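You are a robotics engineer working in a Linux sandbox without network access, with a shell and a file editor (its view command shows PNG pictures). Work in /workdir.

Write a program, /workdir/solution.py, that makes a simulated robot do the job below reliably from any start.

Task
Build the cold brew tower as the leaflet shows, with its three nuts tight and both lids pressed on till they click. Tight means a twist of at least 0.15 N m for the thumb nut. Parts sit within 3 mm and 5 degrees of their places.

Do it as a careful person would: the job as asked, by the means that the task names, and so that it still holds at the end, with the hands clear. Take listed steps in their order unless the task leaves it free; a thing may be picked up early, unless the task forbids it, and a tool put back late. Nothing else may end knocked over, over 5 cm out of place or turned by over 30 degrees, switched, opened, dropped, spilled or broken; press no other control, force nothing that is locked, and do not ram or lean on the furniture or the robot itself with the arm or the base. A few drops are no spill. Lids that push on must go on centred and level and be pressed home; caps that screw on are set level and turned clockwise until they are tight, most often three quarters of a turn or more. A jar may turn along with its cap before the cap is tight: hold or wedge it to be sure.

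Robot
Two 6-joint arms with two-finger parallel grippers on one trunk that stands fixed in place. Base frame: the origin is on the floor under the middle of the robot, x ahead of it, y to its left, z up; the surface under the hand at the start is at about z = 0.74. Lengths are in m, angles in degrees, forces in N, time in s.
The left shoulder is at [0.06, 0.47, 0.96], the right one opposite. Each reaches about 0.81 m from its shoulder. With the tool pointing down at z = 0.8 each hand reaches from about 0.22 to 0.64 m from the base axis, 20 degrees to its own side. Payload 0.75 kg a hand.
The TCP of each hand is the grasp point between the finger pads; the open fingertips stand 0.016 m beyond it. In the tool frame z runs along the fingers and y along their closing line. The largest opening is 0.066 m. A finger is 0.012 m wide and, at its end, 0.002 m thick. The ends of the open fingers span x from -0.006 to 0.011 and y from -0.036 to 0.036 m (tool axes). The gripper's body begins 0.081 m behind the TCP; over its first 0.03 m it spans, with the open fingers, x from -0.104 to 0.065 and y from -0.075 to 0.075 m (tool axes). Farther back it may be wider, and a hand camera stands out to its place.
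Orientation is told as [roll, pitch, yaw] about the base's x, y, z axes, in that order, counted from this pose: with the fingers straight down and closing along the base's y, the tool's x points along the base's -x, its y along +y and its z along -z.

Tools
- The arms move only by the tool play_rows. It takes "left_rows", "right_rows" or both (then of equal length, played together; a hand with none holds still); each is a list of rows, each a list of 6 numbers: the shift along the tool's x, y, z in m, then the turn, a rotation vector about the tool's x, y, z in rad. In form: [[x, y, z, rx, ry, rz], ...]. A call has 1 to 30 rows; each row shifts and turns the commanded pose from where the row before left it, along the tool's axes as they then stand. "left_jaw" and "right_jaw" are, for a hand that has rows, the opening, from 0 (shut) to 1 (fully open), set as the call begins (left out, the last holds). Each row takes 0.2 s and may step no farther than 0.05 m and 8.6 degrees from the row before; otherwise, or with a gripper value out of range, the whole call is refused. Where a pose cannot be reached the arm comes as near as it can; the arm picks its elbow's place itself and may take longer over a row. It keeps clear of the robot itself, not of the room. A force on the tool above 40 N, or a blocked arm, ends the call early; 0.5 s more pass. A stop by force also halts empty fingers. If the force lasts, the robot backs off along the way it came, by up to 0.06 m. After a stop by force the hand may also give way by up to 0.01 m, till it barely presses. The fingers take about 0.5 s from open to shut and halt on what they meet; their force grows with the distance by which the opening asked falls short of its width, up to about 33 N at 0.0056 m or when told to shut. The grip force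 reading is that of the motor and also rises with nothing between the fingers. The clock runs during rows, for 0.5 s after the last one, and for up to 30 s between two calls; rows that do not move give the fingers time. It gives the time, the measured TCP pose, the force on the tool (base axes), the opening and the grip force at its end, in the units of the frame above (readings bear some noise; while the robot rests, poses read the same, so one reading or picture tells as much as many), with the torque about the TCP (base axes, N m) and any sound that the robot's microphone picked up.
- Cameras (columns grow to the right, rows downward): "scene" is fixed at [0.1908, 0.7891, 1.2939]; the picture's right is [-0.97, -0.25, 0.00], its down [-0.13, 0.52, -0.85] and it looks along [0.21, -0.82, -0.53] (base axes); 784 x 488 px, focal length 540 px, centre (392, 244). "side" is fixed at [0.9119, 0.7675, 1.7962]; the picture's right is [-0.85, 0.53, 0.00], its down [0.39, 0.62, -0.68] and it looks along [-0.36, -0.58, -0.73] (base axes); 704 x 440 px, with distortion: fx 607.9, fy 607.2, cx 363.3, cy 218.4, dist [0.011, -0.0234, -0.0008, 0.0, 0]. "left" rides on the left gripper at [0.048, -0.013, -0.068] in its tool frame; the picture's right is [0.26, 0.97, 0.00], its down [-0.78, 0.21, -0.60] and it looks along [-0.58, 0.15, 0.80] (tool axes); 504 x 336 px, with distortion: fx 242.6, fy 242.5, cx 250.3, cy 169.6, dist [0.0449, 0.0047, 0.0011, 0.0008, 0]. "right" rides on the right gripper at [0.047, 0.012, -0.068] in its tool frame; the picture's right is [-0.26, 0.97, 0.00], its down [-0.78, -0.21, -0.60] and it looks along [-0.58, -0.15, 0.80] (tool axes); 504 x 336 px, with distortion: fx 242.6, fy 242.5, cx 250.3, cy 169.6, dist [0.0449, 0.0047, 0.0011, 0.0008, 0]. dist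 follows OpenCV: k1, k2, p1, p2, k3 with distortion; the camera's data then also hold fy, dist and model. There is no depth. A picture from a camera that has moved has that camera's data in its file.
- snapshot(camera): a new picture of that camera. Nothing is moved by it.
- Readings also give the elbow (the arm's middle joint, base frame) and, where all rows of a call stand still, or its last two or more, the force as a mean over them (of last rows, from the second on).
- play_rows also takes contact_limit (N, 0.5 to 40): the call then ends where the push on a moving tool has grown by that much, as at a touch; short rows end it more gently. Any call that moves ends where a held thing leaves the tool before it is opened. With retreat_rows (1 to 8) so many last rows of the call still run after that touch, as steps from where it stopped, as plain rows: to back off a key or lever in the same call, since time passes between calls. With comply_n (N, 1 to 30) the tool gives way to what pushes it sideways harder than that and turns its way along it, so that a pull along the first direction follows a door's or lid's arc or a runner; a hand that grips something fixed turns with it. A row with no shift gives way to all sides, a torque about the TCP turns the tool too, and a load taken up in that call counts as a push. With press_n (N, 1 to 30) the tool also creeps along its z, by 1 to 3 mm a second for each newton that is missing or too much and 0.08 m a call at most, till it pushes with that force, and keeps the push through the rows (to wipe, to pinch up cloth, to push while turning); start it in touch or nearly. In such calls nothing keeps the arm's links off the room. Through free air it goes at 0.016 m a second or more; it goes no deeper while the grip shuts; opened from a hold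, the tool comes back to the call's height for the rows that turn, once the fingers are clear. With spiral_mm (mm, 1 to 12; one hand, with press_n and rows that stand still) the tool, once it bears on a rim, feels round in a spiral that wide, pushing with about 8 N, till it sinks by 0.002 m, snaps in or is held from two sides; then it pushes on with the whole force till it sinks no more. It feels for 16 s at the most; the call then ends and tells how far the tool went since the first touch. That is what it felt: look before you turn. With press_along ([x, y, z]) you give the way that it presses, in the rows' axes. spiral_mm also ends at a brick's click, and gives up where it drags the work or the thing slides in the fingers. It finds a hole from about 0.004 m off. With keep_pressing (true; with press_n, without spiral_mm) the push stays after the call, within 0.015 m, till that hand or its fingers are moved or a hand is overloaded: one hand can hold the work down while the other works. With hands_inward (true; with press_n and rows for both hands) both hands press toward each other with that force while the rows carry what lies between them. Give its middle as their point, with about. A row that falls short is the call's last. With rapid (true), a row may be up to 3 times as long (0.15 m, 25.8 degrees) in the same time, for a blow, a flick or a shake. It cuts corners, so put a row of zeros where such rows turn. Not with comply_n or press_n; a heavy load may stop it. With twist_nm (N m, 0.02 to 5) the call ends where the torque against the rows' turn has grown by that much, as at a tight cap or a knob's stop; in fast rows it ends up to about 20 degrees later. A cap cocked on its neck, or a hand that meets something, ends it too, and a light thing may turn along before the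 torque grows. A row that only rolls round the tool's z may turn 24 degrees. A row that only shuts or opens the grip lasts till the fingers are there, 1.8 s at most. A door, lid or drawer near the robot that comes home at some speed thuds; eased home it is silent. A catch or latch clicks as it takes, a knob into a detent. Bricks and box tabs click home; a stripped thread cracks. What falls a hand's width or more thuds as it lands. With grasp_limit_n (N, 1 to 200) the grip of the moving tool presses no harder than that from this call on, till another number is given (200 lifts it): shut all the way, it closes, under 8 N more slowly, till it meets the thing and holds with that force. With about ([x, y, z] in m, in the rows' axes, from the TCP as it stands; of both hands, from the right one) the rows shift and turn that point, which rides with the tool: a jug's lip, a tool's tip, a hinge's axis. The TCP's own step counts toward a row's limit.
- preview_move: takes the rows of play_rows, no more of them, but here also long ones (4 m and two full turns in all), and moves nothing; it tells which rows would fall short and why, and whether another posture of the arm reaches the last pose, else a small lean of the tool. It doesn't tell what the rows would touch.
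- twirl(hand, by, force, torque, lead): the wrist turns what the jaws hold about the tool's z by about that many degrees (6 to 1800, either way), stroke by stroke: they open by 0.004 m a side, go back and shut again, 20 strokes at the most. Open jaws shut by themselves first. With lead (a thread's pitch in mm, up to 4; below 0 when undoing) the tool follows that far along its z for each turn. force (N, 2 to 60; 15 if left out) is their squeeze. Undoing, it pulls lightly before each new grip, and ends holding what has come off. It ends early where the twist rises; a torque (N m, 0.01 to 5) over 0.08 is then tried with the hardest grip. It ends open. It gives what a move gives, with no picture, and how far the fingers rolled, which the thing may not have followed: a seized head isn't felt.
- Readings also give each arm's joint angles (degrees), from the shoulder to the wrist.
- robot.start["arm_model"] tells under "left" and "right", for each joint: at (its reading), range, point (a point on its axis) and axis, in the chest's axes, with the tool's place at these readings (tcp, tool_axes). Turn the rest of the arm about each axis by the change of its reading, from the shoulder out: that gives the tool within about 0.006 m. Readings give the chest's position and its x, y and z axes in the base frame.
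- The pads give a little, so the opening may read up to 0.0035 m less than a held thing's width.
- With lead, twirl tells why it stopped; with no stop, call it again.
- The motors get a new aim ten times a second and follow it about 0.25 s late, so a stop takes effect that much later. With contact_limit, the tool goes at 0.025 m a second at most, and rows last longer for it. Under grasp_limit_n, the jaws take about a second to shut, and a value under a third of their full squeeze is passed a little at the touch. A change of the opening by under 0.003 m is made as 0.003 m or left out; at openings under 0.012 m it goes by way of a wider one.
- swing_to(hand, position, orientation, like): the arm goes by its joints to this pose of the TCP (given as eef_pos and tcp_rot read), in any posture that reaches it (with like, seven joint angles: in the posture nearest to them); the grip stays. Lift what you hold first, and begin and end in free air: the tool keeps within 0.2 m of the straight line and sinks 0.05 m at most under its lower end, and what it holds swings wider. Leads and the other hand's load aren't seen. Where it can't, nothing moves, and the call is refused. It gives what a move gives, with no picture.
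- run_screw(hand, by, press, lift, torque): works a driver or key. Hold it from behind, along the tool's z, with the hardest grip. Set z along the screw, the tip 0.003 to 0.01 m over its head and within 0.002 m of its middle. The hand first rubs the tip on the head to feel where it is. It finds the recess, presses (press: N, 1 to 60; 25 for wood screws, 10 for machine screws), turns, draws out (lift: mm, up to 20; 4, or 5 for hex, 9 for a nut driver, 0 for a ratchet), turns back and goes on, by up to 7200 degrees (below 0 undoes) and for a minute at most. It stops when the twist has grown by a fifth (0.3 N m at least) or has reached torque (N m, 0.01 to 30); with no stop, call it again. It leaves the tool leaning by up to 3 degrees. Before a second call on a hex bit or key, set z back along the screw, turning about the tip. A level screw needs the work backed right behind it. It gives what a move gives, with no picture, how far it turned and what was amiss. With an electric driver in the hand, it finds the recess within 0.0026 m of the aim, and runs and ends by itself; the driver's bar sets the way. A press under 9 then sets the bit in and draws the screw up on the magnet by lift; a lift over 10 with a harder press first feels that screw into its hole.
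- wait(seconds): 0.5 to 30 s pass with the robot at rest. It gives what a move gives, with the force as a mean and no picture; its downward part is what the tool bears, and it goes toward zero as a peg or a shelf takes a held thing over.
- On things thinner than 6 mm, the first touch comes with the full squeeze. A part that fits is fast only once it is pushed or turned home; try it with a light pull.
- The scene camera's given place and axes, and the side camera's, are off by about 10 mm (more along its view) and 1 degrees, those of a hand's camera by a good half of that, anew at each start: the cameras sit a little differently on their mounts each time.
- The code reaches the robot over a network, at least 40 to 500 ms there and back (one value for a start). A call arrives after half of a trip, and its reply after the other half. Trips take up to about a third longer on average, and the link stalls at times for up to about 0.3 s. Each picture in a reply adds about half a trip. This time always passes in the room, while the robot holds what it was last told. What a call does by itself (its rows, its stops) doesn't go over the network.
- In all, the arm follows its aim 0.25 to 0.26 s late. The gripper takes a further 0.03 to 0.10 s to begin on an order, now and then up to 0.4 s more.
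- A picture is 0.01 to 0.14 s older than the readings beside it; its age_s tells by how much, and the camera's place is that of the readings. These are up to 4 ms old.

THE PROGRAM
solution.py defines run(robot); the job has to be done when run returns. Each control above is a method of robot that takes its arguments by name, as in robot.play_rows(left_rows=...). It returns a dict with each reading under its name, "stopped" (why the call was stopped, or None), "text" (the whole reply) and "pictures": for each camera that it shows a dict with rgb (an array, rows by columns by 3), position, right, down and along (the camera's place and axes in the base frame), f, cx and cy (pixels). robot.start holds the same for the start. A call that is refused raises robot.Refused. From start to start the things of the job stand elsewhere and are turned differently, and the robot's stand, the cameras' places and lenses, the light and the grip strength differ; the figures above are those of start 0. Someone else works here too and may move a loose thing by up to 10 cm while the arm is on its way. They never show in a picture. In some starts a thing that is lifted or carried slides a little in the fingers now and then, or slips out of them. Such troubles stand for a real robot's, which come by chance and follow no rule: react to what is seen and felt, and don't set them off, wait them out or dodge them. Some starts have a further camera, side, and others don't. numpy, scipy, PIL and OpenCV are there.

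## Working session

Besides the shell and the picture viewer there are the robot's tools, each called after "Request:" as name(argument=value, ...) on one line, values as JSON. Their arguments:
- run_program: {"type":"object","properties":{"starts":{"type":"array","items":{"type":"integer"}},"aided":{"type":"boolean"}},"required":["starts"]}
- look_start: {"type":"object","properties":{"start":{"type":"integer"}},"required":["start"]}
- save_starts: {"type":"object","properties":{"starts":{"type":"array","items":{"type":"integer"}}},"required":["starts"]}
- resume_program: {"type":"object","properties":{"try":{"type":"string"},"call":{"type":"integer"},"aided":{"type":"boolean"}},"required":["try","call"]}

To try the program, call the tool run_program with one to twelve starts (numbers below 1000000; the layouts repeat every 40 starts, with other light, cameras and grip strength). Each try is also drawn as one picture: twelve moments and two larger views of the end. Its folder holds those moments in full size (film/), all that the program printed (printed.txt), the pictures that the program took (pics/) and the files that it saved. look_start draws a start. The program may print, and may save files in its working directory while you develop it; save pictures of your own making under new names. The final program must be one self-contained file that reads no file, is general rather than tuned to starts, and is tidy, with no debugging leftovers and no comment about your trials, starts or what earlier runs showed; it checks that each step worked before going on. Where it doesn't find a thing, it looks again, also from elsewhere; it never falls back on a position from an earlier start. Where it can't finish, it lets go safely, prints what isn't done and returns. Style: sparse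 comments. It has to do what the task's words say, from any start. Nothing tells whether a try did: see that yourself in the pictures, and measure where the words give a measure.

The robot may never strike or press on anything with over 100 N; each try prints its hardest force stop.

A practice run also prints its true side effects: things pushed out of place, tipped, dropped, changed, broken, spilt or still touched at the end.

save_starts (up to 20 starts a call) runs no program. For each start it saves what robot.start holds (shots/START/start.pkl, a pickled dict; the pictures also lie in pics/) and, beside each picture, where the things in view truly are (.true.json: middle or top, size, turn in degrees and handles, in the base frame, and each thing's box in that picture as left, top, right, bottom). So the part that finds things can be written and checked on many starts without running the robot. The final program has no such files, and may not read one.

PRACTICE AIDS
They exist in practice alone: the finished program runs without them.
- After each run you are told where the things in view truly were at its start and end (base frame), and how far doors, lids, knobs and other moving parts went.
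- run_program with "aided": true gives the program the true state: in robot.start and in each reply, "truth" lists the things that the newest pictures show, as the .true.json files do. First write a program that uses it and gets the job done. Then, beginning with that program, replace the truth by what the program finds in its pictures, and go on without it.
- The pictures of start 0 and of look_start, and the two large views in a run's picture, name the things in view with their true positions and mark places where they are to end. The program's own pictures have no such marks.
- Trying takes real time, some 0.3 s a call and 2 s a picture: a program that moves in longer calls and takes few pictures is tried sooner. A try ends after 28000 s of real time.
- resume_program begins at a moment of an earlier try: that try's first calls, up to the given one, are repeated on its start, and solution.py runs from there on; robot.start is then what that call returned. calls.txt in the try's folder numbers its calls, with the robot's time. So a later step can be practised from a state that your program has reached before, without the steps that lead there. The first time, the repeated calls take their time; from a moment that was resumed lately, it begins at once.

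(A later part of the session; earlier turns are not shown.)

```bash
cd /workdir; cat src/c_arm.py src/d_view.py
```

```text
# ---------------------------------------------------------------- arms

SINGULAR = 7 * DEG
STIFFNESS = np.array([3.3, 3.3, 3.0, 1.95, 1.95, 1.0]) / DEG


def from_reading(position, angles):
    return frame(Rotation.from_euler("xyz", angles, degrees=True).as_matrix() @ DOWN, position)


def lag(hand, q):
    """How far gravity carries each joint past its order, and how far friction holds it back."""
    load = gravity_torque(hand, q)
    sag = load * [0, 0.143, 0.15, 1.3, 0.5, 0] + [0, 0.25, 0, 0, 0, 0]
    band = np.abs(load) * [0, 0.0925, 0, 0, 0, 0] + [0.24, 0.05, 0.48, 0.1, 0.15, 0.5]
    return sag * DEG, band * DEG


class Arm:
    """One arm, moved in terms of its true joint angles."""

    def __init__(self, robot, hand):
        self.robot, self.hand = robot, hand
        self.partner = self.load = self.grip = self.aimed = self.way_out = None
        self.offset, self.push, self.bias = np.zeros((3, 6))
        self.fingers, self.white = np.zeros(3), np.ones(3)
        self.in_step, self.ahead = False, []
        self.heard = ""
        self.read(robot.start)
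        self.lens = robot.start["pictures"][hand]
        self.mount = self.nominal_mount = inverse(self.pose) @ camera_pose(self.lens)

    @property
    def q(self):
        return self.reading + self.offset

    @property
    def pose(self):
        return forward(self.hand, self.q)

    def points(self, fine, width=None, load=True):
        points = hand_points(self.hand, round((self.width if width is None else width) / MM), fine) + self.fingers
        return np.vstack([points, carry(self.load.seat, self.load.shape.skin)]) if load and self.load else points

    def read(self, reply):
        q = np.radians(np.delete(reply[self.hand + "_joint angles"], 2)) * SENSE[self.hand]
        told, model = from_reading(reply[self.hand + "_eef_pos"], reply[self.hand + "_tcp_rot"]), forward(self.hand, q)
        miss = np.r_[told[:3, 3] - model[:3, 3], to_rotvec(told[:3, :3] @ model[:3, :3].T)]
        weight = np.repeat([10.0, 1.0], 3)
        j = jacobian(self.hand, q) * weight[:, None]
        self.reading = q + np.linalg.solve(j.T @ j + np.eye(6), j.T @ (miss * weight))
        self.width = reply[self.hand + "_grip_width"]
        self.force, self.torque = (np.array(reply[f"{self.hand}_wrist_{kind}"]) for kind in ("force", "torque"))

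    def take(self, reply, both=False):
        self.read(reply)
        self.partner.read(reply)
        self.heard += str(reply.get("heard") or "")
        amiss = reply["stopped"] or next((key for key in reply if "out of reach" in key), None)
        for arm in (self, self.partner)[:1 + both] if amiss else ():
            arm.aimed = forward(arm.hand, arm.reading - lag(arm.hand, arm.q)[0])
            arm.in_step, arm.push = False, np.zeros(6)
        for arm in (self, self.partner):
            if arm.load and (arm.width < max(arm.grip.width - 7 * MM, 0.7 * MM) or arm is self and "left the tool" in str(amiss)):
                say('DROPPED', arm.load.name, arm.load.place * 1000, arm.width, amiss)  #D
                amiss = f"the {arm.load.name} has slipped from the fingers"
                arm.load.astray = True
                arm.unload(frame(None, [*arm.load.place[:2], TABLE]))
        if amiss:
            raise Halted(str(amiss))

    def unload(self, pose):
        self.load.holder, self.load.seat, self.load = None, pose, None

    def orders(self, path):
        """Orders that bring the joints along a path in spite of sag and friction."""
        sag, band = lag(self.hand, path)
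        at, orders = self.q, []
        for q, down, drag in zip(path, sag, band):
            moving = np.abs(q - at) > 0.045 * DEG
            self.push = np.where(moving, np.sign(q - at) * drag, self.push)
            at = np.where(moving, q, at)
            orders.append(at - self.offset - down + self.push + self.bias)
        return np.array(orders)

    def swing(self, q):
        order = self.orders(np.array([q]))[0]
        pose = forward(self.hand, order)
        angles = Rotation.from_matrix(pose[:3, :3] @ DOWN.T).as_euler("xyz", degrees=True)
        like = np.insert(np.degrees(order) * SENSE[self.hand], 2, 0)
        reply = self.robot.swing_to(hand=self.hand, position=pose[:3, 3].tolist(), orientation=angles.tolist(),
                                    like=like.tolist())
        self.aimed, self.in_step = pose, True
        self.take(reply)

    def rows(self, orders):
        """Orders as rows, which the robot takes to four decimals."""
        rows = []
        for goal in forward(self.hand, orders):
            distance, angle = apart(self.aimed, goal)
            for pose in blend(self.aimed, goal, 1 + int(max(distance / 0.048, angle / (8.4 * DEG)))):
                step = inverse(self.aimed) @ pose
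                rows.append(np.r_[step[:3, 3], to_rotvec(step[:3, :3])].round(4))
                self.aimed = twisted(self.aimed, rows[-1])
        return np.array(rows)

    def send(self, orders, partners=None, rest=2, **options):
        """Plays orders, perhaps with the other arm's, and then rests for some rows."""
        rows = {arm.hand + "_rows": arm.rows(own) for arm, own in ((self, orders), (self.partner, partners)) if own is not None}
        count = max(map(len, rows.values())) + rest
        for part in np.array_split(np.arange(count), 1 + (count - 1) // 30):
            chunks = {key: np.pad(own, ((0, count), (0, 0)))[part].tolist() for key, own in rows.items()}
            self.take(self.robot.play_rows(**chunks, **options), len(rows) > 1)

    def follow(self, path, speed=0.18, **options):
        """Goes through a dense path of joint angles, easing in and out."""
        path = np.vstack([self.q, path])
        poses = forward(self.hand, path)
        distance, angle = apart(poses[:-1], poses[1:])
        effort = np.maximum(np.maximum(distance, 0.27 * angle), 0.2 * np.abs(np.diff(path, axis=0)).max(1))
        rows = np.r_[0, np.cumsum(effort / (0.2 * speed) + 1e-9)]
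        count = int(rows[-1] + (2.5 if speed > 0.05 else 1))
        pace = np.minimum(np.minimum(np.arange(count) + 1, count - np.arange(count)), 3 if speed > 0.05 else 1)
        marks = np.cumsum(pace) / pace.sum() * rows[-1]
        self.send(self.orders(np.column_stack([np.interp(marks, rows, angles) for angles in path.T])), **options)

    def go(self, goal, speed=0.18):
        """Straight in the joints; the stretch where the wrist is straight is left to swing_to."""
        self.bias = np.zeros(6)
        if not self.in_step:
            self.swing(self.q)
        start = self.q
        if start[4] * goal[4] < 0 or min(abs(start[4]), abs(goal[4])) < SINGULAR:
            line = np.linspace(start, goal, 100)
            inside = np.flatnonzero(np.abs(line[:, 4]) < SINGULAR)
            if inside[0] > 10:
                self.follow(line[:inside[0]], speed)
            if inside[-1] > 85:
                return self.swing(goal)
            self.swing(line[inside[-1]])
        self.follow(np.linspace(self.q, goal, 30), speed)

    def line(self, goal, speed=0.08):
        """The tool goes straight to a pose."""
        distance, angle = apart(self.pose, goal)
        path = trace(self.hand, blend(self.pose, goal, 1 + int(max(distance / 0.005, angle / (2 * DEG)))), self.q)
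        if path is None or leeway(path) < -2 * DEG:
            raise Trouble(f"out of the {self.hand} arm's reach")
        self.follow(path, speed)

    def settle(self, goal, within=0.6 * MM, tries=6, point=(0, 0, 0)):
        """Small moves till a point that rides with the tool is where the goal has it; tells whether it got there."""
        q = joints(self.hand, goal, self.q)
        if q is None:
            raise Trouble(f"out of the {self.hand} arm's reach")
        for attempt in range(tries + 1):
            miss = norm((carry(self.pose, point) - carry(goal, point)) * [1, 1, 0.4])
            if miss < within or attempt == tries:
                return miss < 2 * within
            self.push = np.zeros(6)
            self.send(self.orders(np.array([q])), rest=1)
            self.bias = np.clip(self.bias + 0.3 * (q - self.q), -0.4 * DEG, 0.4 * DEG)

    def bear(self, pose, point, force):
        """Gives each joint the lead with which a point of the tool, held up at this pose, pushes straight down."""
        q = joints(self.hand, pose, self.q)
        lead = jacobian(self.hand, q, carry(pose, point))[:3].T @ (-force * UP) / STIFFNESS
        self.send(np.array([q - self.offset - lag(self.hand, q)[0] + lead]))

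    def jaws(self, width, force=200.0):
        jaw = float(np.clip(width / FULLY_OPEN, 0, 1))
        self.take(self.robot.play_rows(**{self.hand + "_rows": [[0.0] * 6], self.hand + "_jaw": jaw},
                                       grasp_limit_n=force))

    def look(self):
        picture = self.robot.snapshot(camera=self.hand)["pictures"][self.hand]
        reading = joints(self.hand, camera_pose(picture) @ inverse(self.nominal_mount), self.reading)
        if reading is not None and np.abs(reading - self.reading).max() < 4 * DEG:
            self.reading = reading
        return View(self, picture)

    def glimpse(self, q):
        """The view that the camera would have at these joint angles."""
        view = View(self, self.lens)
        view.readings[self.hand] = q - self.offset
        view.locate()
        return view


# ---------------------------------------------------------------- cameras

def camera_pose(picture):
    u, _, v = np.linalg.svd(np.column_stack([picture["right"], picture["down"], picture["along"]]))
    return frame(u @ v, picture["position"])


class View:
    """A picture of a hand's camera, with the state of both arms."""

    def __init__(self, arm, picture):
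        self.arm, self.rgb = arm, np.asarray(picture["rgb"])
        self.focal = np.array([picture["f"], picture.get("fy", picture["f"])])
        self.centre = np.array([picture["cx"], picture["cy"]])
        self.bend = np.asarray(picture.get("dist", np.zeros(5)), float)
        self.readings = {a.hand: a.reading for a in (arm, arm.partner)}
        self.widths = {a.hand: a.width for a in (arm, arm.partner)}
        self.play = np.zeros(6)
        self.locate()

    def tones(self):
        """The picture with its dark parts lifted, so that their edges count as much."""
        return (255 * (self.rgb / 255) ** 0.7).astype(np.float32)

    def locate(self):
        arm = self.arm
        self.tools = {a.hand: forward(a.hand, self.readings[a.hand] + a.offset) for a in (arm, arm.partner)}
        self.q = self.readings[arm.hand] + arm.offset + self.play
        self.pose = forward(arm.hand, self.q) @ arm.mount
        self.eye = self.pose[:3, 3]

    def move(self, by):
        """Corrects where the camera and its hand are thought to have been."""
        self.pose, self.tools = by @ self.pose, {**self.tools, self.arm.hand: by @ self.tools[self.arm.hand]}
        self.eye = self.pose[:3, 3]

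    def project(self, points):
        """Pixels of points; those behind or far beside the camera end outside the picture."""
        p = (points - self.eye) @ self.pose[:3, :3]
        depth = np.maximum(p[..., 2], 0.5 * np.hypot(p[..., 0], p[..., 1]) + 1e-9)
        x, y = p[..., 0] / depth, p[..., 1] / depth
        k1, k2, p1, p2, k3 = self.bend
        r = x * x + y * y
        gain = 1 + r * (k1 + r * (k2 + r * k3))
        return self.centre + self.focal * np.stack([x * gain + 2 * p1 * x * y + p2 * (r + 2 * x * x),
                                                    y * gain + 2 * p2 * x * y + p1 * (r + 2 * y * y)], -1)

    def straightened(self, pixels):
        matrix = np.column_stack([np.vstack([np.diag(self.focal), [0, 0]]), [*self.centre, 1]])
        return cv2.undistortPoints(np.reshape(pixels, (-1, 1, 2)).astype(float), matrix, self.bend).reshape(-1, 2)

    def onto(self, flat, centre, normal):
        """Where the rays through straightened pixels meet a plane."""
        rays = np.column_stack([flat, np.ones(len(flat))]) @ self.pose[:3, :3].T
        return self.eye + rays * ((centre - self.eye) @ normal / (rays @ normal))[:, None]

    def sample(self, image, pixels, order=cv2.INTER_LINEAR):
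        grid = np.asarray(pixels, np.float32)
        return cv2.remap(image, grid if grid.ndim == 3 else grid[:, None], None, order).reshape(
            grid.shape[:-1] + image.shape[2:])


def sighting(arm, point, azimuth, slant, distance, roll=0.0, low=12 * DEG):
    """The tool's pose from which its camera sees a point, low off the picture's middle and so clear of the fingers.

    slant is the angle between the line of sight and straight down."""
    sight = turn(1, low) @ arm.mount[:3, 2]
    axis = np.cross(sight, UP)
    axes = aim(azimuth, slant, roll)
    rotation = axes @ from_rotvec(unit(axis) * np.arcsin(norm(axis)))
    return frame(rotation, point - distance * axes[:, 2] - rotation @ arm.mount[:3, 3])


# ---------------------------------------------------------------- calibration on the leaflet

PRIOR = np.r_[np.full(6, 3 * DEG), np.full(3, 7 * MM), np.full(3, 0.6 * DEG)]
ENCODER = 0.035 * DEG


def camera_jacobian(arm, q):
    """The camera's shift and turn, in its own axes, for the joints' and the mount's errors."""
    pose = forward(arm.hand, q) @ arm.mount
    return np.hstack([np.kron(np.eye(2), pose[:3, :3].T) @ jacobian(arm.hand, q, pose[:3, 3]), np.eye(6)])


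def skew(v):
    return np.cross(np.eye(3), v[..., None, :])


def telling_poses(arm, space, centre, count, rng):
    """Postures with the leaflet in view that together tell most about the arm's errors."""
    pool = []
    for azimuth, slant, distance, roll, aside in rng.uniform([-75, 25, 0.24, -65, -0.08], [75, 72, 0.5, 65, 0.08], (900, 5)):
        q = joints(arm.hand, sighting(arm, centre + [0, aside, 0], azimuth * DEG, slant * DEG, distance, roll * DEG))
        if q is not None and leeway(q) > 8 * DEG and q[4] > 20 * DEG and space.clearance(q, False) > 0.02:
            pose = forward(arm.hand, q) @ arm.mount
            back, lever = pose[:3, :3].T, pose[:3, 3] - centre
            world = np.block([[back, -back @ skew(lever), (back @ lever)[:, None]], [0 * back, back, np.zeros((3, 1))]])
            j = camera_jacobian(arm, q)
            noise = ENCODER**2 * j[:, :6] @ j[:, :6].T + np.diag(np.repeat([0.2 * MM, 0.04 * DEG], 3) ** 2)
            j = np.hstack([j, world])
            pool.append((q, j.T @ np.linalg.solve(noise, j)))
    known, chosen = np.diag(np.r_[PRIOR**-2, np.ones(7)]), []
    for _ in range(min(count, len(pool))):
        q, gain = pool.pop(int(np.argmax([np.linalg.slogdet(known + gain)[1] for _, gain in pool])))
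        known = known + gain
        chosen.append(q)
    tour = [arm.q]
    while chosen:
        tour.append(chosen.pop(int(np.argmin([np.abs(q - tour[-1]).max() for q in chosen]))))
    return tour[1:]


def grey_and_mask(view):
    grey = view.rgb.mean(2).astype(np.float32)
    dark = (grey < 0.4 * np.percentile(grey, 97)).astype(np.uint8)
    return grey, 1 - cv2.dilate(cv2.morphologyEx(dark, cv2.MORPH_OPEN, np.ones((7, 7))), np.ones((7, 7)))


def matched_points(views, leaflet):
    """Sightings (view, point, straightened pixel) of features that two pictures share."""
    sift, found = cv2.SIFT_create(900, contrastThreshold=0.015), []
    for view in views:
        grey, mask = grey_and_mask(view)
        keys, codes = sift.detectAndCompute(grey.astype(np.uint8), mask)
        if len(keys) > 20:
            flat = view.straightened(np.array([key.pt for key in keys]) - 0.25)
            found.append((view, flat, np.sqrt(codes / codes.sum(1, keepdims=True))))
    sightings, points = {view: ([], []) for view in views}, []
    for (one, flat_a, codes_a), (two, flat_b, codes_b) in itertools.combinations(found, 2):
        alike = codes_a @ codes_b.T
        best = alike.argmax(1)
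        second, first = np.sqrt(np.maximum(2 - 2 * np.partition(alike, -2, 1)[:, -2:], 0)).T
        a = np.flatnonzero((first < 0.8 * second) & (alike.argmax(0)[best] == np.arange(len(best))))
        if len(a) < 18:
            continue
        agree = cv2.findHomography(flat_a[a], flat_b[best[a]], cv2.RANSAC, 1.2 / one.focal[0])[1]
        a = a[agree.ravel() > 0] if agree is not None else []
        if len(a) < 18:
            continue
        a = a[np.linspace(0, len(a) - 1, 14).astype(int)]
        here, there = one.onto(flat_a[a], *leaflet), two.onto(flat_b[best[a]], *leaflet)
        if np.median(norm(here - there)) < 0.15:
            for view, flat in ((one, flat_a[a]), (two, flat_b[best[a]])):
                sightings[view][0].extend(range(len(points), len(points) + len(a)))
                sightings[view][1].extend(flat)
            points.extend((here + there) / 2)
    return sightings, np.array(points)


def tracked_points(views, leaflet):
    """Sightings of corners in a mosaic of the leaflet, to a small part of a pixel."""
    centre, normal = leaflet
    across = unit(np.cross(normal, UP))
    axes = np.array([across, np.cross(normal, across)]) * MM
    size = np.array([520, 380])
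    grid = centre + (np.dstack(np.meshgrid(*map(np.arange, size))) - size / 2) @ axes
    layers = []
    for view in views:
        pixels = view.project(grid)
        grey, mask = grey_and_mask(view)
        grey, mask = view.sample(grey, pixels, cv2.INTER_CUBIC), view.sample(mask, pixels, cv2.INTER_NEAREST)
        light = cv2.GaussianBlur(grey * mask, (0, 0), 8) / (cv2.GaussianBlur(mask * 1.0, (0, 0), 8) + 1e-6)
        reach = norm(grid - view.eye)
        grain = reach / view.focal[0] / MM / np.maximum((grid - view.eye) @ normal / reach, 0.05) ** 0.7
        layers.append((((grey / (light + 5) - 1) * mask).astype(np.float32), mask, grain, grey))
    weights = [mask / grain**3 for _, mask, grain, _ in layers]
    mosaic, shade = (np.float32(sum(w * layer[k] for w, layer in zip(weights, layers)) / (sum(weights) + 1e-9)) for k in (0, 3))
    paper = (shade > 0.8 * np.percentile(shade, 90)).astype(np.uint8)
    paper = cv2.erode(cv2.morphologyEx(paper, cv2.MORPH_CLOSE, np.ones((41, 41))), np.ones((15, 15)))
    corners = cv2.goodFeaturesToTrack(mosaic, 300, 0.02, 12, mask=paper, blockSize=9)
    if corners is None:
        raise Trouble("the leaflet can't be made out")
    sightings = {}
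    for view, (layer, mask, grain, _) in zip(views, layers):
        soft = cv2.GaussianBlur(mosaic, (0, 0), np.clip(0.6 * np.median(grain), 0.5, 3))
        pair = [np.clip(128 + 200 * image, 0, 255).astype(np.uint8) for image in (soft, layer)]
        moved, kept, _ = cv2.calcOpticalFlowPyrLK(*pair, corners, None, winSize=(21, 21), maxLevel=1, criteria=(3, 30, 0.005))
        whole = cv2.erode(mask, np.ones((25, 25)))
        ids = [i for i, (old, new) in enumerate(zip(corners[:, 0].tolist(), moved[:, 0].tolist()))
               if kept[i] and whole[int(old[1]), int(old[0])] and cv2.matchTemplate(
                   cv2.getRectSubPix(soft, (21, 21), old), cv2.getRectSubPix(layer, (21, 21), new), cv2.TM_CCOEFF_NORMED) > 0.85]
        if len(ids) >= 12:
            sightings[view] = (ids, view.straightened(view.project(centre + (moved[ids, 0] - size / 2) @ axes)))
    return sightings, centre + (corners[:, 0] - size / 2) @ axes


def reprojection(p, flat, focal, scale):
    """For points in a camera's axes: the misses in pixels, and misses and slopes weighted against outliers."""
    seen = p[:, :2] / p[:, 2:]
    miss = (flat - seen) * focal
    weight = (1 / np.hypot(scale, norm(miss)))[:, None]
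    slope = np.dstack([np.broadcast_to(np.eye(2), (len(p), 2, 2)), -seen]) * (focal * weight / p[:, 2:])[..., None]
    return norm(miss), (miss * weight).ravel(), slope, np.dstack([-slope, slope @ skew(p)])


def solve_bundle(normal, right, free):
    """Solves normal equations whose unknowns after the first free ones are points that don't share terms."""
    normal = normal.tocsr()
    points, mixed = normal[free:, free:].tobsr((3, 3)), normal[free:, :free]
    points.data = np.linalg.inv(points.data)
    carried = points @ mixed
    head = np.linalg.solve((normal[:free, :free] - mixed.T @ carried).toarray(), right[:free] - carried.T @ right[free:])
    return np.r_[head, points @ right[free:] - carried @ head]


def adjust(arms, sightings, points, scales):
    """Bundle adjustment of joint offsets, camera mounts and points; gives the points that fit well."""
    views = [view for view, (ids, _) in sightings.items() if len(ids)]
    if min(sum(view.arm is arm for view in views) for arm in arms) < 4:
        raise Trouble("the leaflet is seen too seldom")
    first, free = points.copy(), 24 + 6 * len(views)
    stiffness = np.r_[PRIOR, PRIOR, np.full(free - 24, ENCODER), np.full(points.size, 0.1)] ** -2
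    for scale in scales:
        blocks, misses, fits = [], [], np.zeros(len(points))
        for k, view in enumerate(views):
            ids, flat = map(np.array, sightings[view])
            off, miss, slope, camera = reprojection((points[ids] - view.eye) @ view.pose[:3, :3], flat, view.focal[0], scale)
            np.add.at(fits, ids, off < 2 * scale)
            camera = camera @ camera_jacobian(view.arm, view.q)
            values = np.dstack([camera, camera[..., :6], slope @ view.pose[:3, :3].T]).reshape(-1, 21)
            own = np.r_[12 * arms.index(view.arm) + np.arange(12), 24 + 6 * k + np.arange(6)]
            columns = np.repeat(np.column_stack([np.tile(own, (len(ids), 1)), free + 3 * ids[:, None] + np.arange(3)]), 2, 0)
            blocks.append(sparse.csr_matrix((values.ravel(), columns.ravel(), 21 * np.arange(len(values) + 1)),
                                            (len(values), len(stiffness))))
            misses.append(miss)
        drift = [inverse(arm.nominal_mount) @ arm.mount for arm in arms]
        state = np.concatenate([np.r_[arm.offset, d[:3, 3], to_rotvec(d[:3, :3])] for arm, d in zip(arms, drift)]
                               + [view.play for view in views] + [(points - first).ravel()])
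        j = sparse.vstack(blocks)
        step = solve_bundle(j.T @ j + sparse.diags(stiffness), j.T @ np.concatenate(misses) - stiffness * state, free)
        for arm, change in zip(arms, step[:24].reshape(2, 12)):
            arm.offset, arm.mount = arm.offset + change[:6], twisted(arm.mount, change[6:])
        for view, change in zip(views, step[24:free].reshape(-1, 6)):
            view.play = view.play + change
        for view in sightings:
            view.locate()
        points = points + step[free:].reshape(-1, 3)
    return points[fits >= 2], np.sqrt(np.mean([view.play**2 for view in views]))


def plane_through(points, centre, normal):
    for slack in (0.06, 0.02, 0.008, 0.003):
        near = points[np.abs((points - centre) @ normal) < slack]
        if len(near) < 40:
            raise Trouble("the leaflet can't be made out")
        centre = near.mean(0)
        normal = np.linalg.svd(near - centre, full_matrices=False)[2][2]
    middle = np.percentile(near, [2, 98], axis=0).mean(0)
    return middle - normal * ((middle - centre) @ normal), normal * np.sign(normal[0])


def calibrate(arms, views, leaflet):
    """Finds the arms' and cameras' errors; gives the leaflet's middle and normal."""
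    points, _ = adjust(arms, *matched_points(views, leaflet), scales=(20, 10, 5, 3, 2, 1, 1, 0.5, 0.5))
    leaflet = plane_through(points, np.median(points, 0), leaflet[1])
    for _ in range(2):
        points, play = adjust(arms, *tracked_points(views, leaflet), scales=(1, 0.4, 0.2, 0.2))
        leaflet = plane_through(points, *leaflet)
    if play > 1.5 * ENCODER:
        raise Trouble("the cameras and the joints don't agree")
    return leaflet


def finger_offset(views):
    """How far the open fingertips, as their own camera sees them, lie off their places in the tool."""
    grey = np.percentile([view.rgb.mean(2) for view in views], 85, axis=0).astype(np.float32)
    view, arm, tips, pixels = views[0], views[0].arm, [], []
    for side in (1, -1):
        tips.append(np.array([8, side * (arm.width / MM / 2 + 0.4), 15.8]) * MM)
        corner, *edges = view.project(carry(forward(arm.hand, view.q), tips[-1] + np.array(
            [[0, 0, 0], [-10, 0, 0], [3, 5 * side, -12]]) * MM))
        around = corner + np.dstack(np.meshgrid(*[np.arange(-20, 20, 0.2)] * 2))
        patch = view.sample(grey, around, cv2.INTER_CUBIC)
        dark = around[patch <= np.percentile(patch, [3, 60]).mean()]
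        pixels.append(dark[np.argsort(dark @ unit(edges - corner).sum(0))[:12]].mean(0))
    _, miss, slope, _ = reprojection(carry(inverse(arm.mount), tips), view.straightened(pixels), view.focal[0], 100)
    offset = arm.mount[:3, :3] @ np.linalg.lstsq(slope.reshape(-1, 3), miss, rcond=None)[0]
    return offset if norm(offset) < 5 * MM else np.zeros(3)
```

```bash
cd /workdir; cat src/e_parts.py src/f_fit.py src/g_find.py
```

```text
# ---------------------------------------------------------------- parts

class Shape:
    """Upright rings (x, y, inner radius, outer radius, low, high), and the edges by which they are seen.

    rims are circles (x, y, radius, height), walls are cylinders (x, y, radius, low, high) seen by their outline."""

    def __init__(self, rings, rims, walls, opaque):
        self.rings, self.rims = np.reshape(rings, (-1, 6)), np.reshape(rims, (-1, 4))
        self.walls, self.opaque = np.reshape(walls, (-1, 5)), np.reshape(opaque, (-1, 6))
        self.radius, self.height = self.rings[:, 3].max(), self.rings[:, 5].max()
        self.glass = not len(self.opaque)

    def __add__(self, other):
        return Shape(*(np.vstack(pair) for pair in zip(self.lists(), other.lists())))

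    def lists(self):
        return self.rings, self.rims, self.walls, self.opaque

    def at(self, place):
        x, y, z = place
        return Shape(*(rows + by for rows, by in zip(self.lists(), (
            [x, y, 0, 0, z, z], [x, y, 0, z], [x, y, 0, z, z], [x, y, 0, 0, z, z]))))

    def skin(self):
        return np.array([[x, y, z] + r * heading(a) for x, y, _, r, low, high in self.rings if r > 0
                         for z in spaced(low, high, 0.012) for a in spaced(0, 2 * np.pi, min(1.6, 0.011 / r))[1:]])


def turned(rings, rims, glass=False):
    """A round shape, from rings (inner, outer, low, high) and rims (radius, height) in mm."""
    rings, rims = (np.pad(np.array(rows) * MM, ((0, 0), (2, 0))) for rows in (rings, rims))
    walls = rings[rings[:, 5] - rings[:, 4] > 5 * MM][:, [0, 1, 3, 4, 5]]
    return Shape(rings, rims, walls, [] if glass else rings)


POSTS = np.array([0.055 * heading(k * 120 * DEG) for k in range(3)])
ROD = turned([(0, 3, 20, 235)], [(2.3, 235)])
PLATE = turned([(0, 75, 4, 16), (30.3, 75, 16, 20)], [(75, 4.3), (75, 20), (30.3, 20), (30.3, 16.5)])
BOARD = turned([(16.7, 68, 0, 8)], [(67.9, 0.2), (67.9, 8), (16.7, 0.3), (16.9, 7.5)])
SHAPES = {
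    "base": sum(map(ROD.at, POSTS), PLATE),
    "shelf": sum(map(turned([(0, 0, 0, 0)], [(3.8, 8)]).at, POSTS), BOARD),
    "sleeve": turned([(3.5, 9, 0, 95)], [(8.9, 0.5), (8.8, 95), (4.7, 95)]),
    "nut": turned([(0, 9, 0, 5), (0, 12.5, 5, 14.5), (0, 10.3, 14.5, 18)], [(12.2, 5.5), (12.4, 14.5), (10.3, 18)]),
    "coaster": turned([(0, 29, 0, 9.5), (26, 29, 9.5, 13)], [(28.9, 0.5), (28.9, 13), (26, 13), (25.8, 9.7)]),
    "beaker": turned([(0, 25, 0, 3), (23, 25, 3, 60)], [(24.2, 60), (25.1, 40.5), (25.1, 30.3), (25.1, 20), (23.5, 3.5)], True),
    "brown lid": turned([(7.8, 23.2, 0, 10), (7.8, 25.9, 10, 16)], [(23.2, 2.6), (25.9, 10), (25.8, 16), (7.8, 16)]),
    "cup": turned([(0, 15.4, 0, 21), (21, 23, 21, 64)], [(22.4, 64), (22.9, 56), (22.9, 50.2), (22.5, 21.5), (15, 1)], True),
    "filter": turned([(0, 18.5, 0, 4), (0, 2.1, 4, 50), (0, 6.3, 50, 62)], [(18.5, 4.2), (6.3, 49.8), (6.3, 61.3)]),
    "tank": turned([(0, 15.5, 0, 16), (27, 29.1, 16, 72)], [(28, 72), (29, 58), (29, 54), (29, 50), (29, 46), (28, 16.5)], True),
    "pale lid": turned([(3.2, 27.2, 0, 10), (3.2, 29.9, 10, 16)], [(27.2, 2.6), (29.9, 10), (29.8, 16), (3.2, 16)]),
    "needle": turned([(0, 2.5, 0, 76), (0, 8, 76, 89)], [(8.1, 76), (8, 89)])}


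class Thing:
    """A part; its seat is its pose in the room, or in the tool that holds it."""

    def __init__(self, name, seat, shape=None):
        self.name, self.seat, self.shape = name, seat, shape or SHAPES[name]
        self.holder, self.astray = None, False

    @property
    def pose(self):
        return self.holder.pose @ self.seat if self.holder else self.seat

    @property
    def place(self):
        return self.pose[:3, 3]

    @property
    def outside(self):
        return carry(self.pose, self.shape.skin)

    @property
    def top(self):
        return self.outside[:, 2].max()

    def seen_in(self, view):
        return view.tools[self.holder.hand] @ self.seat if self.holder else self.seat

    def rings(self):
        """Upright rings that cover it, even where it leans."""
        if self.astray:
            return np.array([[*self.place[:2], 0, 0.1 + self.shape.radius, 0, TRAY + self.shape.height]])
        x, y, inner, outer, low, high = self.shape.rings.T
        ends = [carry(self.pose, np.column_stack([x, y, z])) for z in (low, high)]
        lean = norm(self.pose[:2, 2])
        sway, rise = lean * (high - low) / 2, lean * outer
        return np.column_stack([(ends[0] + ends[1])[:, :2] / 2, np.where(inner > 0, inner - sway, -1), outer + sway,
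                                np.minimum(*ends)[:, 2] - rise, np.maximum(*ends)[:, 2] + rise])[outer > 0]


# ---------------------------------------------------------------- fitting shapes to pictures

def behind_rings(eye, points, rings, slack):
    """Which points the rings, grown by slack, hide from an eye; all in the rings' frame."""
    ray = (points - eye)[:, None]
    start = eye[:2] - rings[:, :2]
    inner, outer, low, high = (rings[:, 2:] + np.array([-1, 1, -1, 1]) * slack).T
    rise = np.where(np.abs(ray[..., 2]) < 1e-9, 1e-9, ray[..., 2])
    first, last = np.clip(np.sort([(low - eye[2]) / rise, (high - eye[2]) / rise], 0), 0, 1)
    flat = ray[..., :2]
    nearest = np.clip(-(flat * start).sum(-1) / ((flat * flat).sum(-1) + 1e-12), first, last)
    at_first, at_last, at_nearest = (norm(start + t[..., None] * flat) for t in (first, last, nearest))
    return ((last > first) & (at_nearest < outer) & ((np.maximum(at_first, at_last) > inner) | (rings[:, 2] == 0))).any(1)


def behind_hands(view, points):
    hidden = np.zeros(len(points), bool)
    for hand, tool in view.tools.items():
        back = inverse(tool)
        eye, ends = carry(back, view.eye), carry(back, points)
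        for planes in hand_planes(hand, round(view.widths[hand] / MM))[:2 if hand == view.arm.hand else None]:
            outside = planes[:, :3] @ eye + planes[:, 3] - 1.2 * MM
            closing = (ends - eye) @ planes[:, :3].T
            t = -outside / np.where(np.abs(closing) < 1e-12, 1e-12, closing)
            hidden |= np.where(closing < 0, t, 0).max(1) < np.minimum(np.where(closing >= 0, t, 1).min(1), 1)
    return hidden


def in_sight(view, points, things, own=None):
    pixels = view.project(points)
    seen = ((pixels > 4) & (pixels < np.array(view.rgb.shape[1::-1]) - 5)).all(1) & ~behind_hands(view, points)
    for thing in things:
        if not thing.shape.glass and seen.any():
            back = inverse(thing.seen_in(view))
            seen[seen] = ~behind_rings(carry(back, view.eye), carry(back, points[seen]), thing.shape.opaque,
                                       -0.25 * MM if thing is own else 0.3 * MM)
    return seen


def outline(thing, view, things):
    """Points of a thing's edges that a view shows, and the edges' directions, in the thing's frame."""
    pose, points, along = thing.seen_in(view), [np.zeros((0, 3))], [np.zeros((0, 3))]
    eye = carry(inverse(pose), view.eye)
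    for x, y, radius, z in thing.shape.rims:
        step = 4 * norm(eye - [x, y, z]) / view.focal[0]
        angles = np.linspace(0, 2 * np.pi, int(np.clip(2 * np.pi * radius / step, 12, 120)), endpoint=False)
        out = np.column_stack([np.cos(angles), np.sin(angles), 0 * angles])
        points.append([x, y, z] + radius * out)
        along.append(np.cross(UP, out))
    for x, y, radius, low, high in thing.shape.walls:
        away = eye[:2] - [x, y]
        if norm(away) > 1.2 * radius:
            step = 4 * norm(eye - [x, y, (low + high) / 2]) ** 2 / norm(away) / view.focal[0]
            levels = spaced(low + 1.5 * MM, high - 1.5 * MM, step)[:, None] * UP
            for side in (-1, 1):
                points.append([x, y, 0] + radius * heading(bearing(away) + side * np.arccos(radius / norm(away))) + levels)
                along.append(0 * levels + UP)
    points, along = np.vstack(points), np.vstack(along)
    seen = in_sight(view, carry(pose, points), {thing, *things}, thing)
    return points[seen], along[seen]


def edge_profiles(thing, views, things, reach):
    """For each edge point: the contrast across the edge, every half pixel, and its pixels' shift per twist of the thing."""
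    profiles, slopes = [np.zeros((0, 4 * reach + 1))], [np.zeros((0, 6))]
    for view in views:
        points, along = outline(thing, view, things)
        if not len(points):
            continue
        pose = thing.seen_in(view)
        nudges = [along] + [0 * points + axis for axis in np.eye(3)]
        pixels = view.project(carry(pose, points))
        tangent, *shifts = (view.project(carry(pose, points + 1e-5 * nudge)) - pixels for nudge in nudges)
        tangent = unit(tangent)
        normal = tangent[:, ::-1] * [1, -1]
        slope = np.column_stack([(shift * normal).sum(1) for shift in shifts]) / 1e-5
        slopes.append(np.hstack([slope, np.cross(points, slope)]))
        line = pixels[:, None] + normal[:, None] * np.arange(-reach - 6, reach + 6.1, 0.5)[:, None]
        colours = sum(view.sample(view.tones, line + k * tangent[:, None], cv2.INTER_CUBIC) for k in (-1.3, 0, 1.3)) / 3
        change = (ndimage.gaussian_filter1d(colours, 1.1, axis=1, order=1) ** 2).sum(2)
        contrast = 2 * np.sqrt(ndimage.gaussian_filter1d(change, 2.2 if thing.shape.glass else 0.6, axis=1))
        contrast = contrast / (contrast + 12)
        profiles.append((contrast - 0.7 * ndimage.gaussian_filter1d(contrast, 7, axis=1))[:, 12:-12])
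    return np.vstack(profiles), np.vstack(slopes)


def read_off(profiles, shifts):
    index = np.clip(np.rint(2 * shifts).astype(int) + profiles.shape[1] // 2, 0, profiles.shape[1] - 1)
    return profiles[np.arange(len(profiles)), index]


def best_twist(profiles, slopes, spread, off):
    """Searches the twists that spread allows, ever more narrowly, for the one that puts most edges on contrast."""
    rng = np.random.default_rng(0)
    slopes = slopes @ spread
    guesses = np.vstack([np.zeros(6), rng.normal(size=(1500, 6))])
    stride = np.linalg.cholesky(np.linalg.inv(slopes.T @ slopes / len(slopes) + np.eye(6)))
    for blur in (1.6, 1.0, 0.6, 0.4):
        soft = ndimage.gaussian_filter1d(profiles, 2 * blur, axis=1)
        soft[:, [0, -1]] = soft.mean()
        scores = read_off(soft, guesses @ slopes.T).mean(1) - 0.0015 * norm(guesses + off) ** 2
        best = guesses[np.argsort(-scores)[:30]]
        guesses = np.vstack([best, (best + rng.normal(size=(25, 30, 6)) @ stride.T * blur * 0.6).reshape(-1, 6)])
    return spread @ best[0]


def nearest_peaks(profiles):
    """Offset in pixels and height of the contrast's peak that best explains each edge point."""
    offsets = (np.arange(profiles.shape[1]) - profiles.shape[1] // 2) / 2
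    before, here, after = profiles[:, :-2], profiles[:, 1:-1], profiles[:, 2:]
    heights = np.where((here > before) & (here >= after), np.maximum(here, 0), 0)
    pick = np.arange(len(here)), (heights * np.exp(-0.5 * (offsets[1:-1] / 1.3) ** 2)).argmax(1)
    bend = np.minimum(before[pick] + after[pick] - 2 * here[pick], -1e-6)
    return offsets[1:-1][pick[1]] + np.clip((before[pick] - after[pick]) / (4 * bend), -0.3, 0.3), heights[pick]


def fit(thing, views, things, spread):
    """Moves a thing, about as far as spread allows, onto its edges; gives the share of them found, and how many.

    spread holds standard deviations of its twist, or is a matrix whose columns are such twists."""
    spread = np.diag(spread) if np.ndim(spread) == 1 else spread
    start, back = thing.seat, np.linalg.pinv(spread)

    def moved():
        change = inverse(start) @ thing.seat
        return back @ np.r_[change[:3, 3], to_rotvec(change[:3, :3])]

    for scale in (1.0, 0.35):
        slopes = edge_profiles(thing, views, things, 1)[1]
        if len(slopes) < 10:
            return 0.0, 0
        reach = int(np.clip(3 * scale * np.percentile(norm(slopes @ spread), 90), 3, 45))
        profiles, slopes = edge_profiles(thing, views, things, reach)
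        thing.seat = twisted(thing.seat, best_twist(profiles, slopes, scale * spread, scale * moved()))
    for slack in (0.9, 0.6, 0.5):
        profiles, slopes = edge_profiles(thing, views, things, 3)
        if len(slopes) < 10:
            return 0.0, 0
        offsets, heights = nearest_peaks(profiles)
        slopes, off, step = slopes @ spread, moved(), np.zeros(6)
        for _ in range(5):
            weights = np.minimum(heights / 0.2, 1) ** 2 / (1 + ((offsets - slopes @ step) / slack) ** 2) ** 2
            step = np.linalg.solve(slopes.T * weights @ slopes + np.eye(6), slopes.T @ (weights * offsets) - off)
        thing.seat = twisted(thing.seat, spread @ step)
    found = (heights > 0.09) & (np.abs(offsets - slopes @ step) < 0.9)
    return found.mean(), found.sum()


# ---------------------------------------------------------------- finding parts

# Rims to look for, as radius and height above the table; a painted circle on the part; and its hue. Lengths in mm.
MARKS = {"base": ([(75, 20)], (42, 20), (0.14, -0.48)),
         "shelf": ([(67.9, 23), (16.9, 23)], (35, 8), (0.14, -0.48)),
         "sleeve": ([(8.8, 100), (4.7, 100)], (7, 95), (0.24, -0.36)),
         "nut": ([(12.4, 17), (10.3, 20)], (5, 18), (0.22, -0.95)),
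         "coaster": ([(29.2, 17), (26.4, 17)], (15, 10), (0.23, -0.3)),
         "brown lid": ([(25.8, 20), (7.8, 20)], (17, 16), (0.35, -0.4)),
         "pale lid": ([(29.8, 20), (3.2, 20)], (17, 16), (0.07, -0.33)),
         "needle": ([(8, 92), (11, 29)], (4, 89), (0.78, 0)),
         "filter": ([(18.5, 7), (6.3, 63)], (12, 4), (-0.03, 0.05)),
         "beaker": ([(24.2, 63), (25.1, 43), (25.1, 33), (25.1, 23)], (25, 30), (-0.1, -0.04)),
         "cup": ([(22.4, 67), (22.9, 57), (22.5, 23)], (23, 53), (0.13, -0.2)),
         "tank": ([(28, 76), (29, 57), (29, 52), (28, 20)], (29, 56), (-0.22, 0.12))}
ON_TABLE = np.array([3 * MM, 3 * MM, 2.5 * MM, 0, 0, 0])
CELL = 1.5 * MM


def circle(radius, count):
    return np.array([radius * heading(k * 2 * np.pi / count) for k in range(count)])


def white_of(views):
    pixels = np.vstack([view.rgb[::4, ::4].reshape(-1, 3) for view in views]).astype(float)
    return np.median(pixels[pixels.sum(1) >= np.percentile(pixels.sum(1), 88)], 0)


def colours_at(points, views, things, own=None):
    """Per view and point: brightness and hue (red and blue against green), all as logarithms; nan where hidden."""
    logs = np.array([np.log((view.sample(view.rgb, view.project(points)) + 1.0) / view.arm.white) for view in views])
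    logs[~np.array([in_sight(view, points, things, own) for view in views])] = np.nan
    return np.dstack([logs[..., 1], logs[..., ::2] - logs[..., 1:2]])


def unexplained(view, things):
    """The part of a picture that shows neither a hand nor a known thing."""
    pixels = np.dstack(np.meshgrid(*(np.arange(2, size, 4) for size in view.rgb.shape[1::-1])))
    rays = np.pad(view.straightened(pixels), ((0, 0), (0, 1)), constant_values=1)
    mask = np.uint8(~behind_hands(view, carry(view.pose, 0.3 * rays))).reshape(pixels.shape[:2])
    for thing in things:
        for x, y, _, radius, low, high in thing.shape.rings:
            corners = view.project(carry(thing.seen_in(view), np.vstack([circle(radius, 12) + [x, y, z] for z in (low, high)])))
            if np.ptp(corners, axis=0).max() < 400:
                cv2.fillConvexPoly(mask, cv2.convexHull(np.int32(corners / 4)), 0)
    return cv2.resize(cv2.erode(mask, np.ones((3, 3)), borderValue=0), view.rgb.shape[1::-1]).astype(np.float32)


def level_edges(masks, grid):
    """The edges that the views agree on in a level plane, as complex numbers with twice their direction."""
    total, weights = 0, 3
    for view, mask in masks.items():
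        pixels, rays = view.project(grid), view.eye - grid
        weight = view.sample(mask, pixels) * (np.maximum(rays[..., 2], 0) / norm(rays) ** 2) ** 2
        image = view.sample(view.tones, pixels)
        edge = ((cv2.Sobel(image, -1, 1, 0, scale=1 / 8) + 1j * cv2.Sobel(image, -1, 0, 1, scale=1 / 8)) ** 2).sum(2)
        contrast = np.sqrt(np.abs(edge)) + 1e-6
        total, weights = total + weight * edge / (contrast * (contrast + 8)), weights + weight
    return total / weights


def roundness(edges, radius, width):
    steps = np.arange(-int(radius / CELL) - 4, int(radius / CELL) + 5)
    offset = np.add.outer(1j * steps, steps) * CELL
    weight = np.exp(-0.5 * ((np.abs(offset) - radius) / width) ** 2)
    kernel = weight * np.exp(2j * np.angle(offset)) / weight.sum()
    return cv2.filter2D(edges.real, -1, kernel.real) + cv2.filter2D(edges.imag, -1, kernel.imag)


def nearest_views(thing, views, count=6):
    outside = carry(thing.pose, thing.shape.skin[::3])
    worth = [in_sight(view, outside, []).mean() / norm(view.eye - thing.place) for view in views]
    return [views[i] for i in np.argsort(worth)[::-1][:count] if worth[i] > 0]


def turn_onto_posts(thing, views):
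    """Turns the base or a shelf so that its rods or small holes lie where its face is most unlike itself."""
    face = (thing.shape.rings[thing.shape.rings[:, 3] > 0.05, 5].max() + 0.3 * MM) * UP
    colours = colours_at(carry(thing.seat, circle(0.055, 180) + face), views, [])
    unlike = np.minimum(norm(colours - np.nanmedian(colours.reshape(-1, 3), 0)), 0.6).reshape(-1, 60)
    profile = ndimage.gaussian_filter1d(np.nansum(unlike, 0) / (np.isfinite(unlike).sum(0) + 1), 1, mode="wrap")
    thing.seat = thing.seat @ frame(turn(2, 2 * DEG * profile.argmax()))


def likeness(thing, views, things, spread=ON_TABLE):
    """Fits a thing to the views; tells how well its edges and hue agree with them: about 1 if they do."""
    views = nearest_views(thing, views)
    if not views:
        return 0.0
    share, count = fit(thing, views, things, spread)
    _, (radius, z), hue = MARKS[thing.name]
    colours = colours_at(carry(thing.pose, circle(radius * MM, 16) + z * MM * UP), views, [thing, *things], thing)
    if np.isnan(colours).all() or count < 25:
        return 0.0
    seen = np.nanmedian(colours.reshape(-1, 3), 0)[1:]
    hue = np.multiply(hue, np.clip(seen @ hue / np.dot(hue, hue), 1, 4 if thing.name in ("cup", "tank") else 1))
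    off = norm(seen - hue) / (0.15 + 0.2 * norm(hue))
    return share / (0.42 if thing.shape.glass else 0.72) / (1 + off**2 / 2)


def overlap(one, two):
    return norm(one.place[:2] - two.place[:2]) < one.shape.radius + two.shape.radius - 6 * MM


def find(names, views, known, low, high):
    """Those of the named parts that the views show between two corners on the table, besides the known ones."""
    grid = np.dstack(np.meshgrid(*(np.arange(a, b, CELL) for a, b in zip(low, high)), [TABLE]))
    found = []
    for glass in (False, True):
        wanted = [name for name in names if SHAPES[name].glass == glass]
        masks = {view: unexplained(view, known + found) for view in views if wanted}
        edges_at = functools.cache(lambda z: level_edges(masks, grid + z * MM * UP))
        guesses = []
        for name in dict.fromkeys(wanted):
            score = sum(roundness(edges_at(z), radius * MM, (1.6 if glass else 1.05) * MM) for radius, z in MARKS[name][0])
            peaks = np.argwhere(score == ndimage.maximum_filter(score, 15))
            for row, column in peaks[np.argsort(-score[tuple(peaks.T)])][:wanted.count(name) + (6 if glass else 4)]:
                thing = Thing(name, frame(None, grid[row, column] + {"base": 0, "shelf": 15}.get(name, 3) * MM * UP))
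                if name in ("base", "shelf") and nearest_views(thing, views):
                    turn_onto_posts(thing, nearest_views(thing, views))
                spread = ON_TABLE + [0, 0, 0, 0, 0, 3 * DEG * (name in ("base", "shelf"))]
                guesses.append((likeness(thing, views, known + found, spread), thing))
        for score, thing in sorted(guesses, key=lambda guess: -guess[0]):
            if score > 0.55 and thing.name in wanted and not any(overlap(thing, other) for other in known + found):
                wanted.remove(thing.name)
                found.append(thing)
    return found
```

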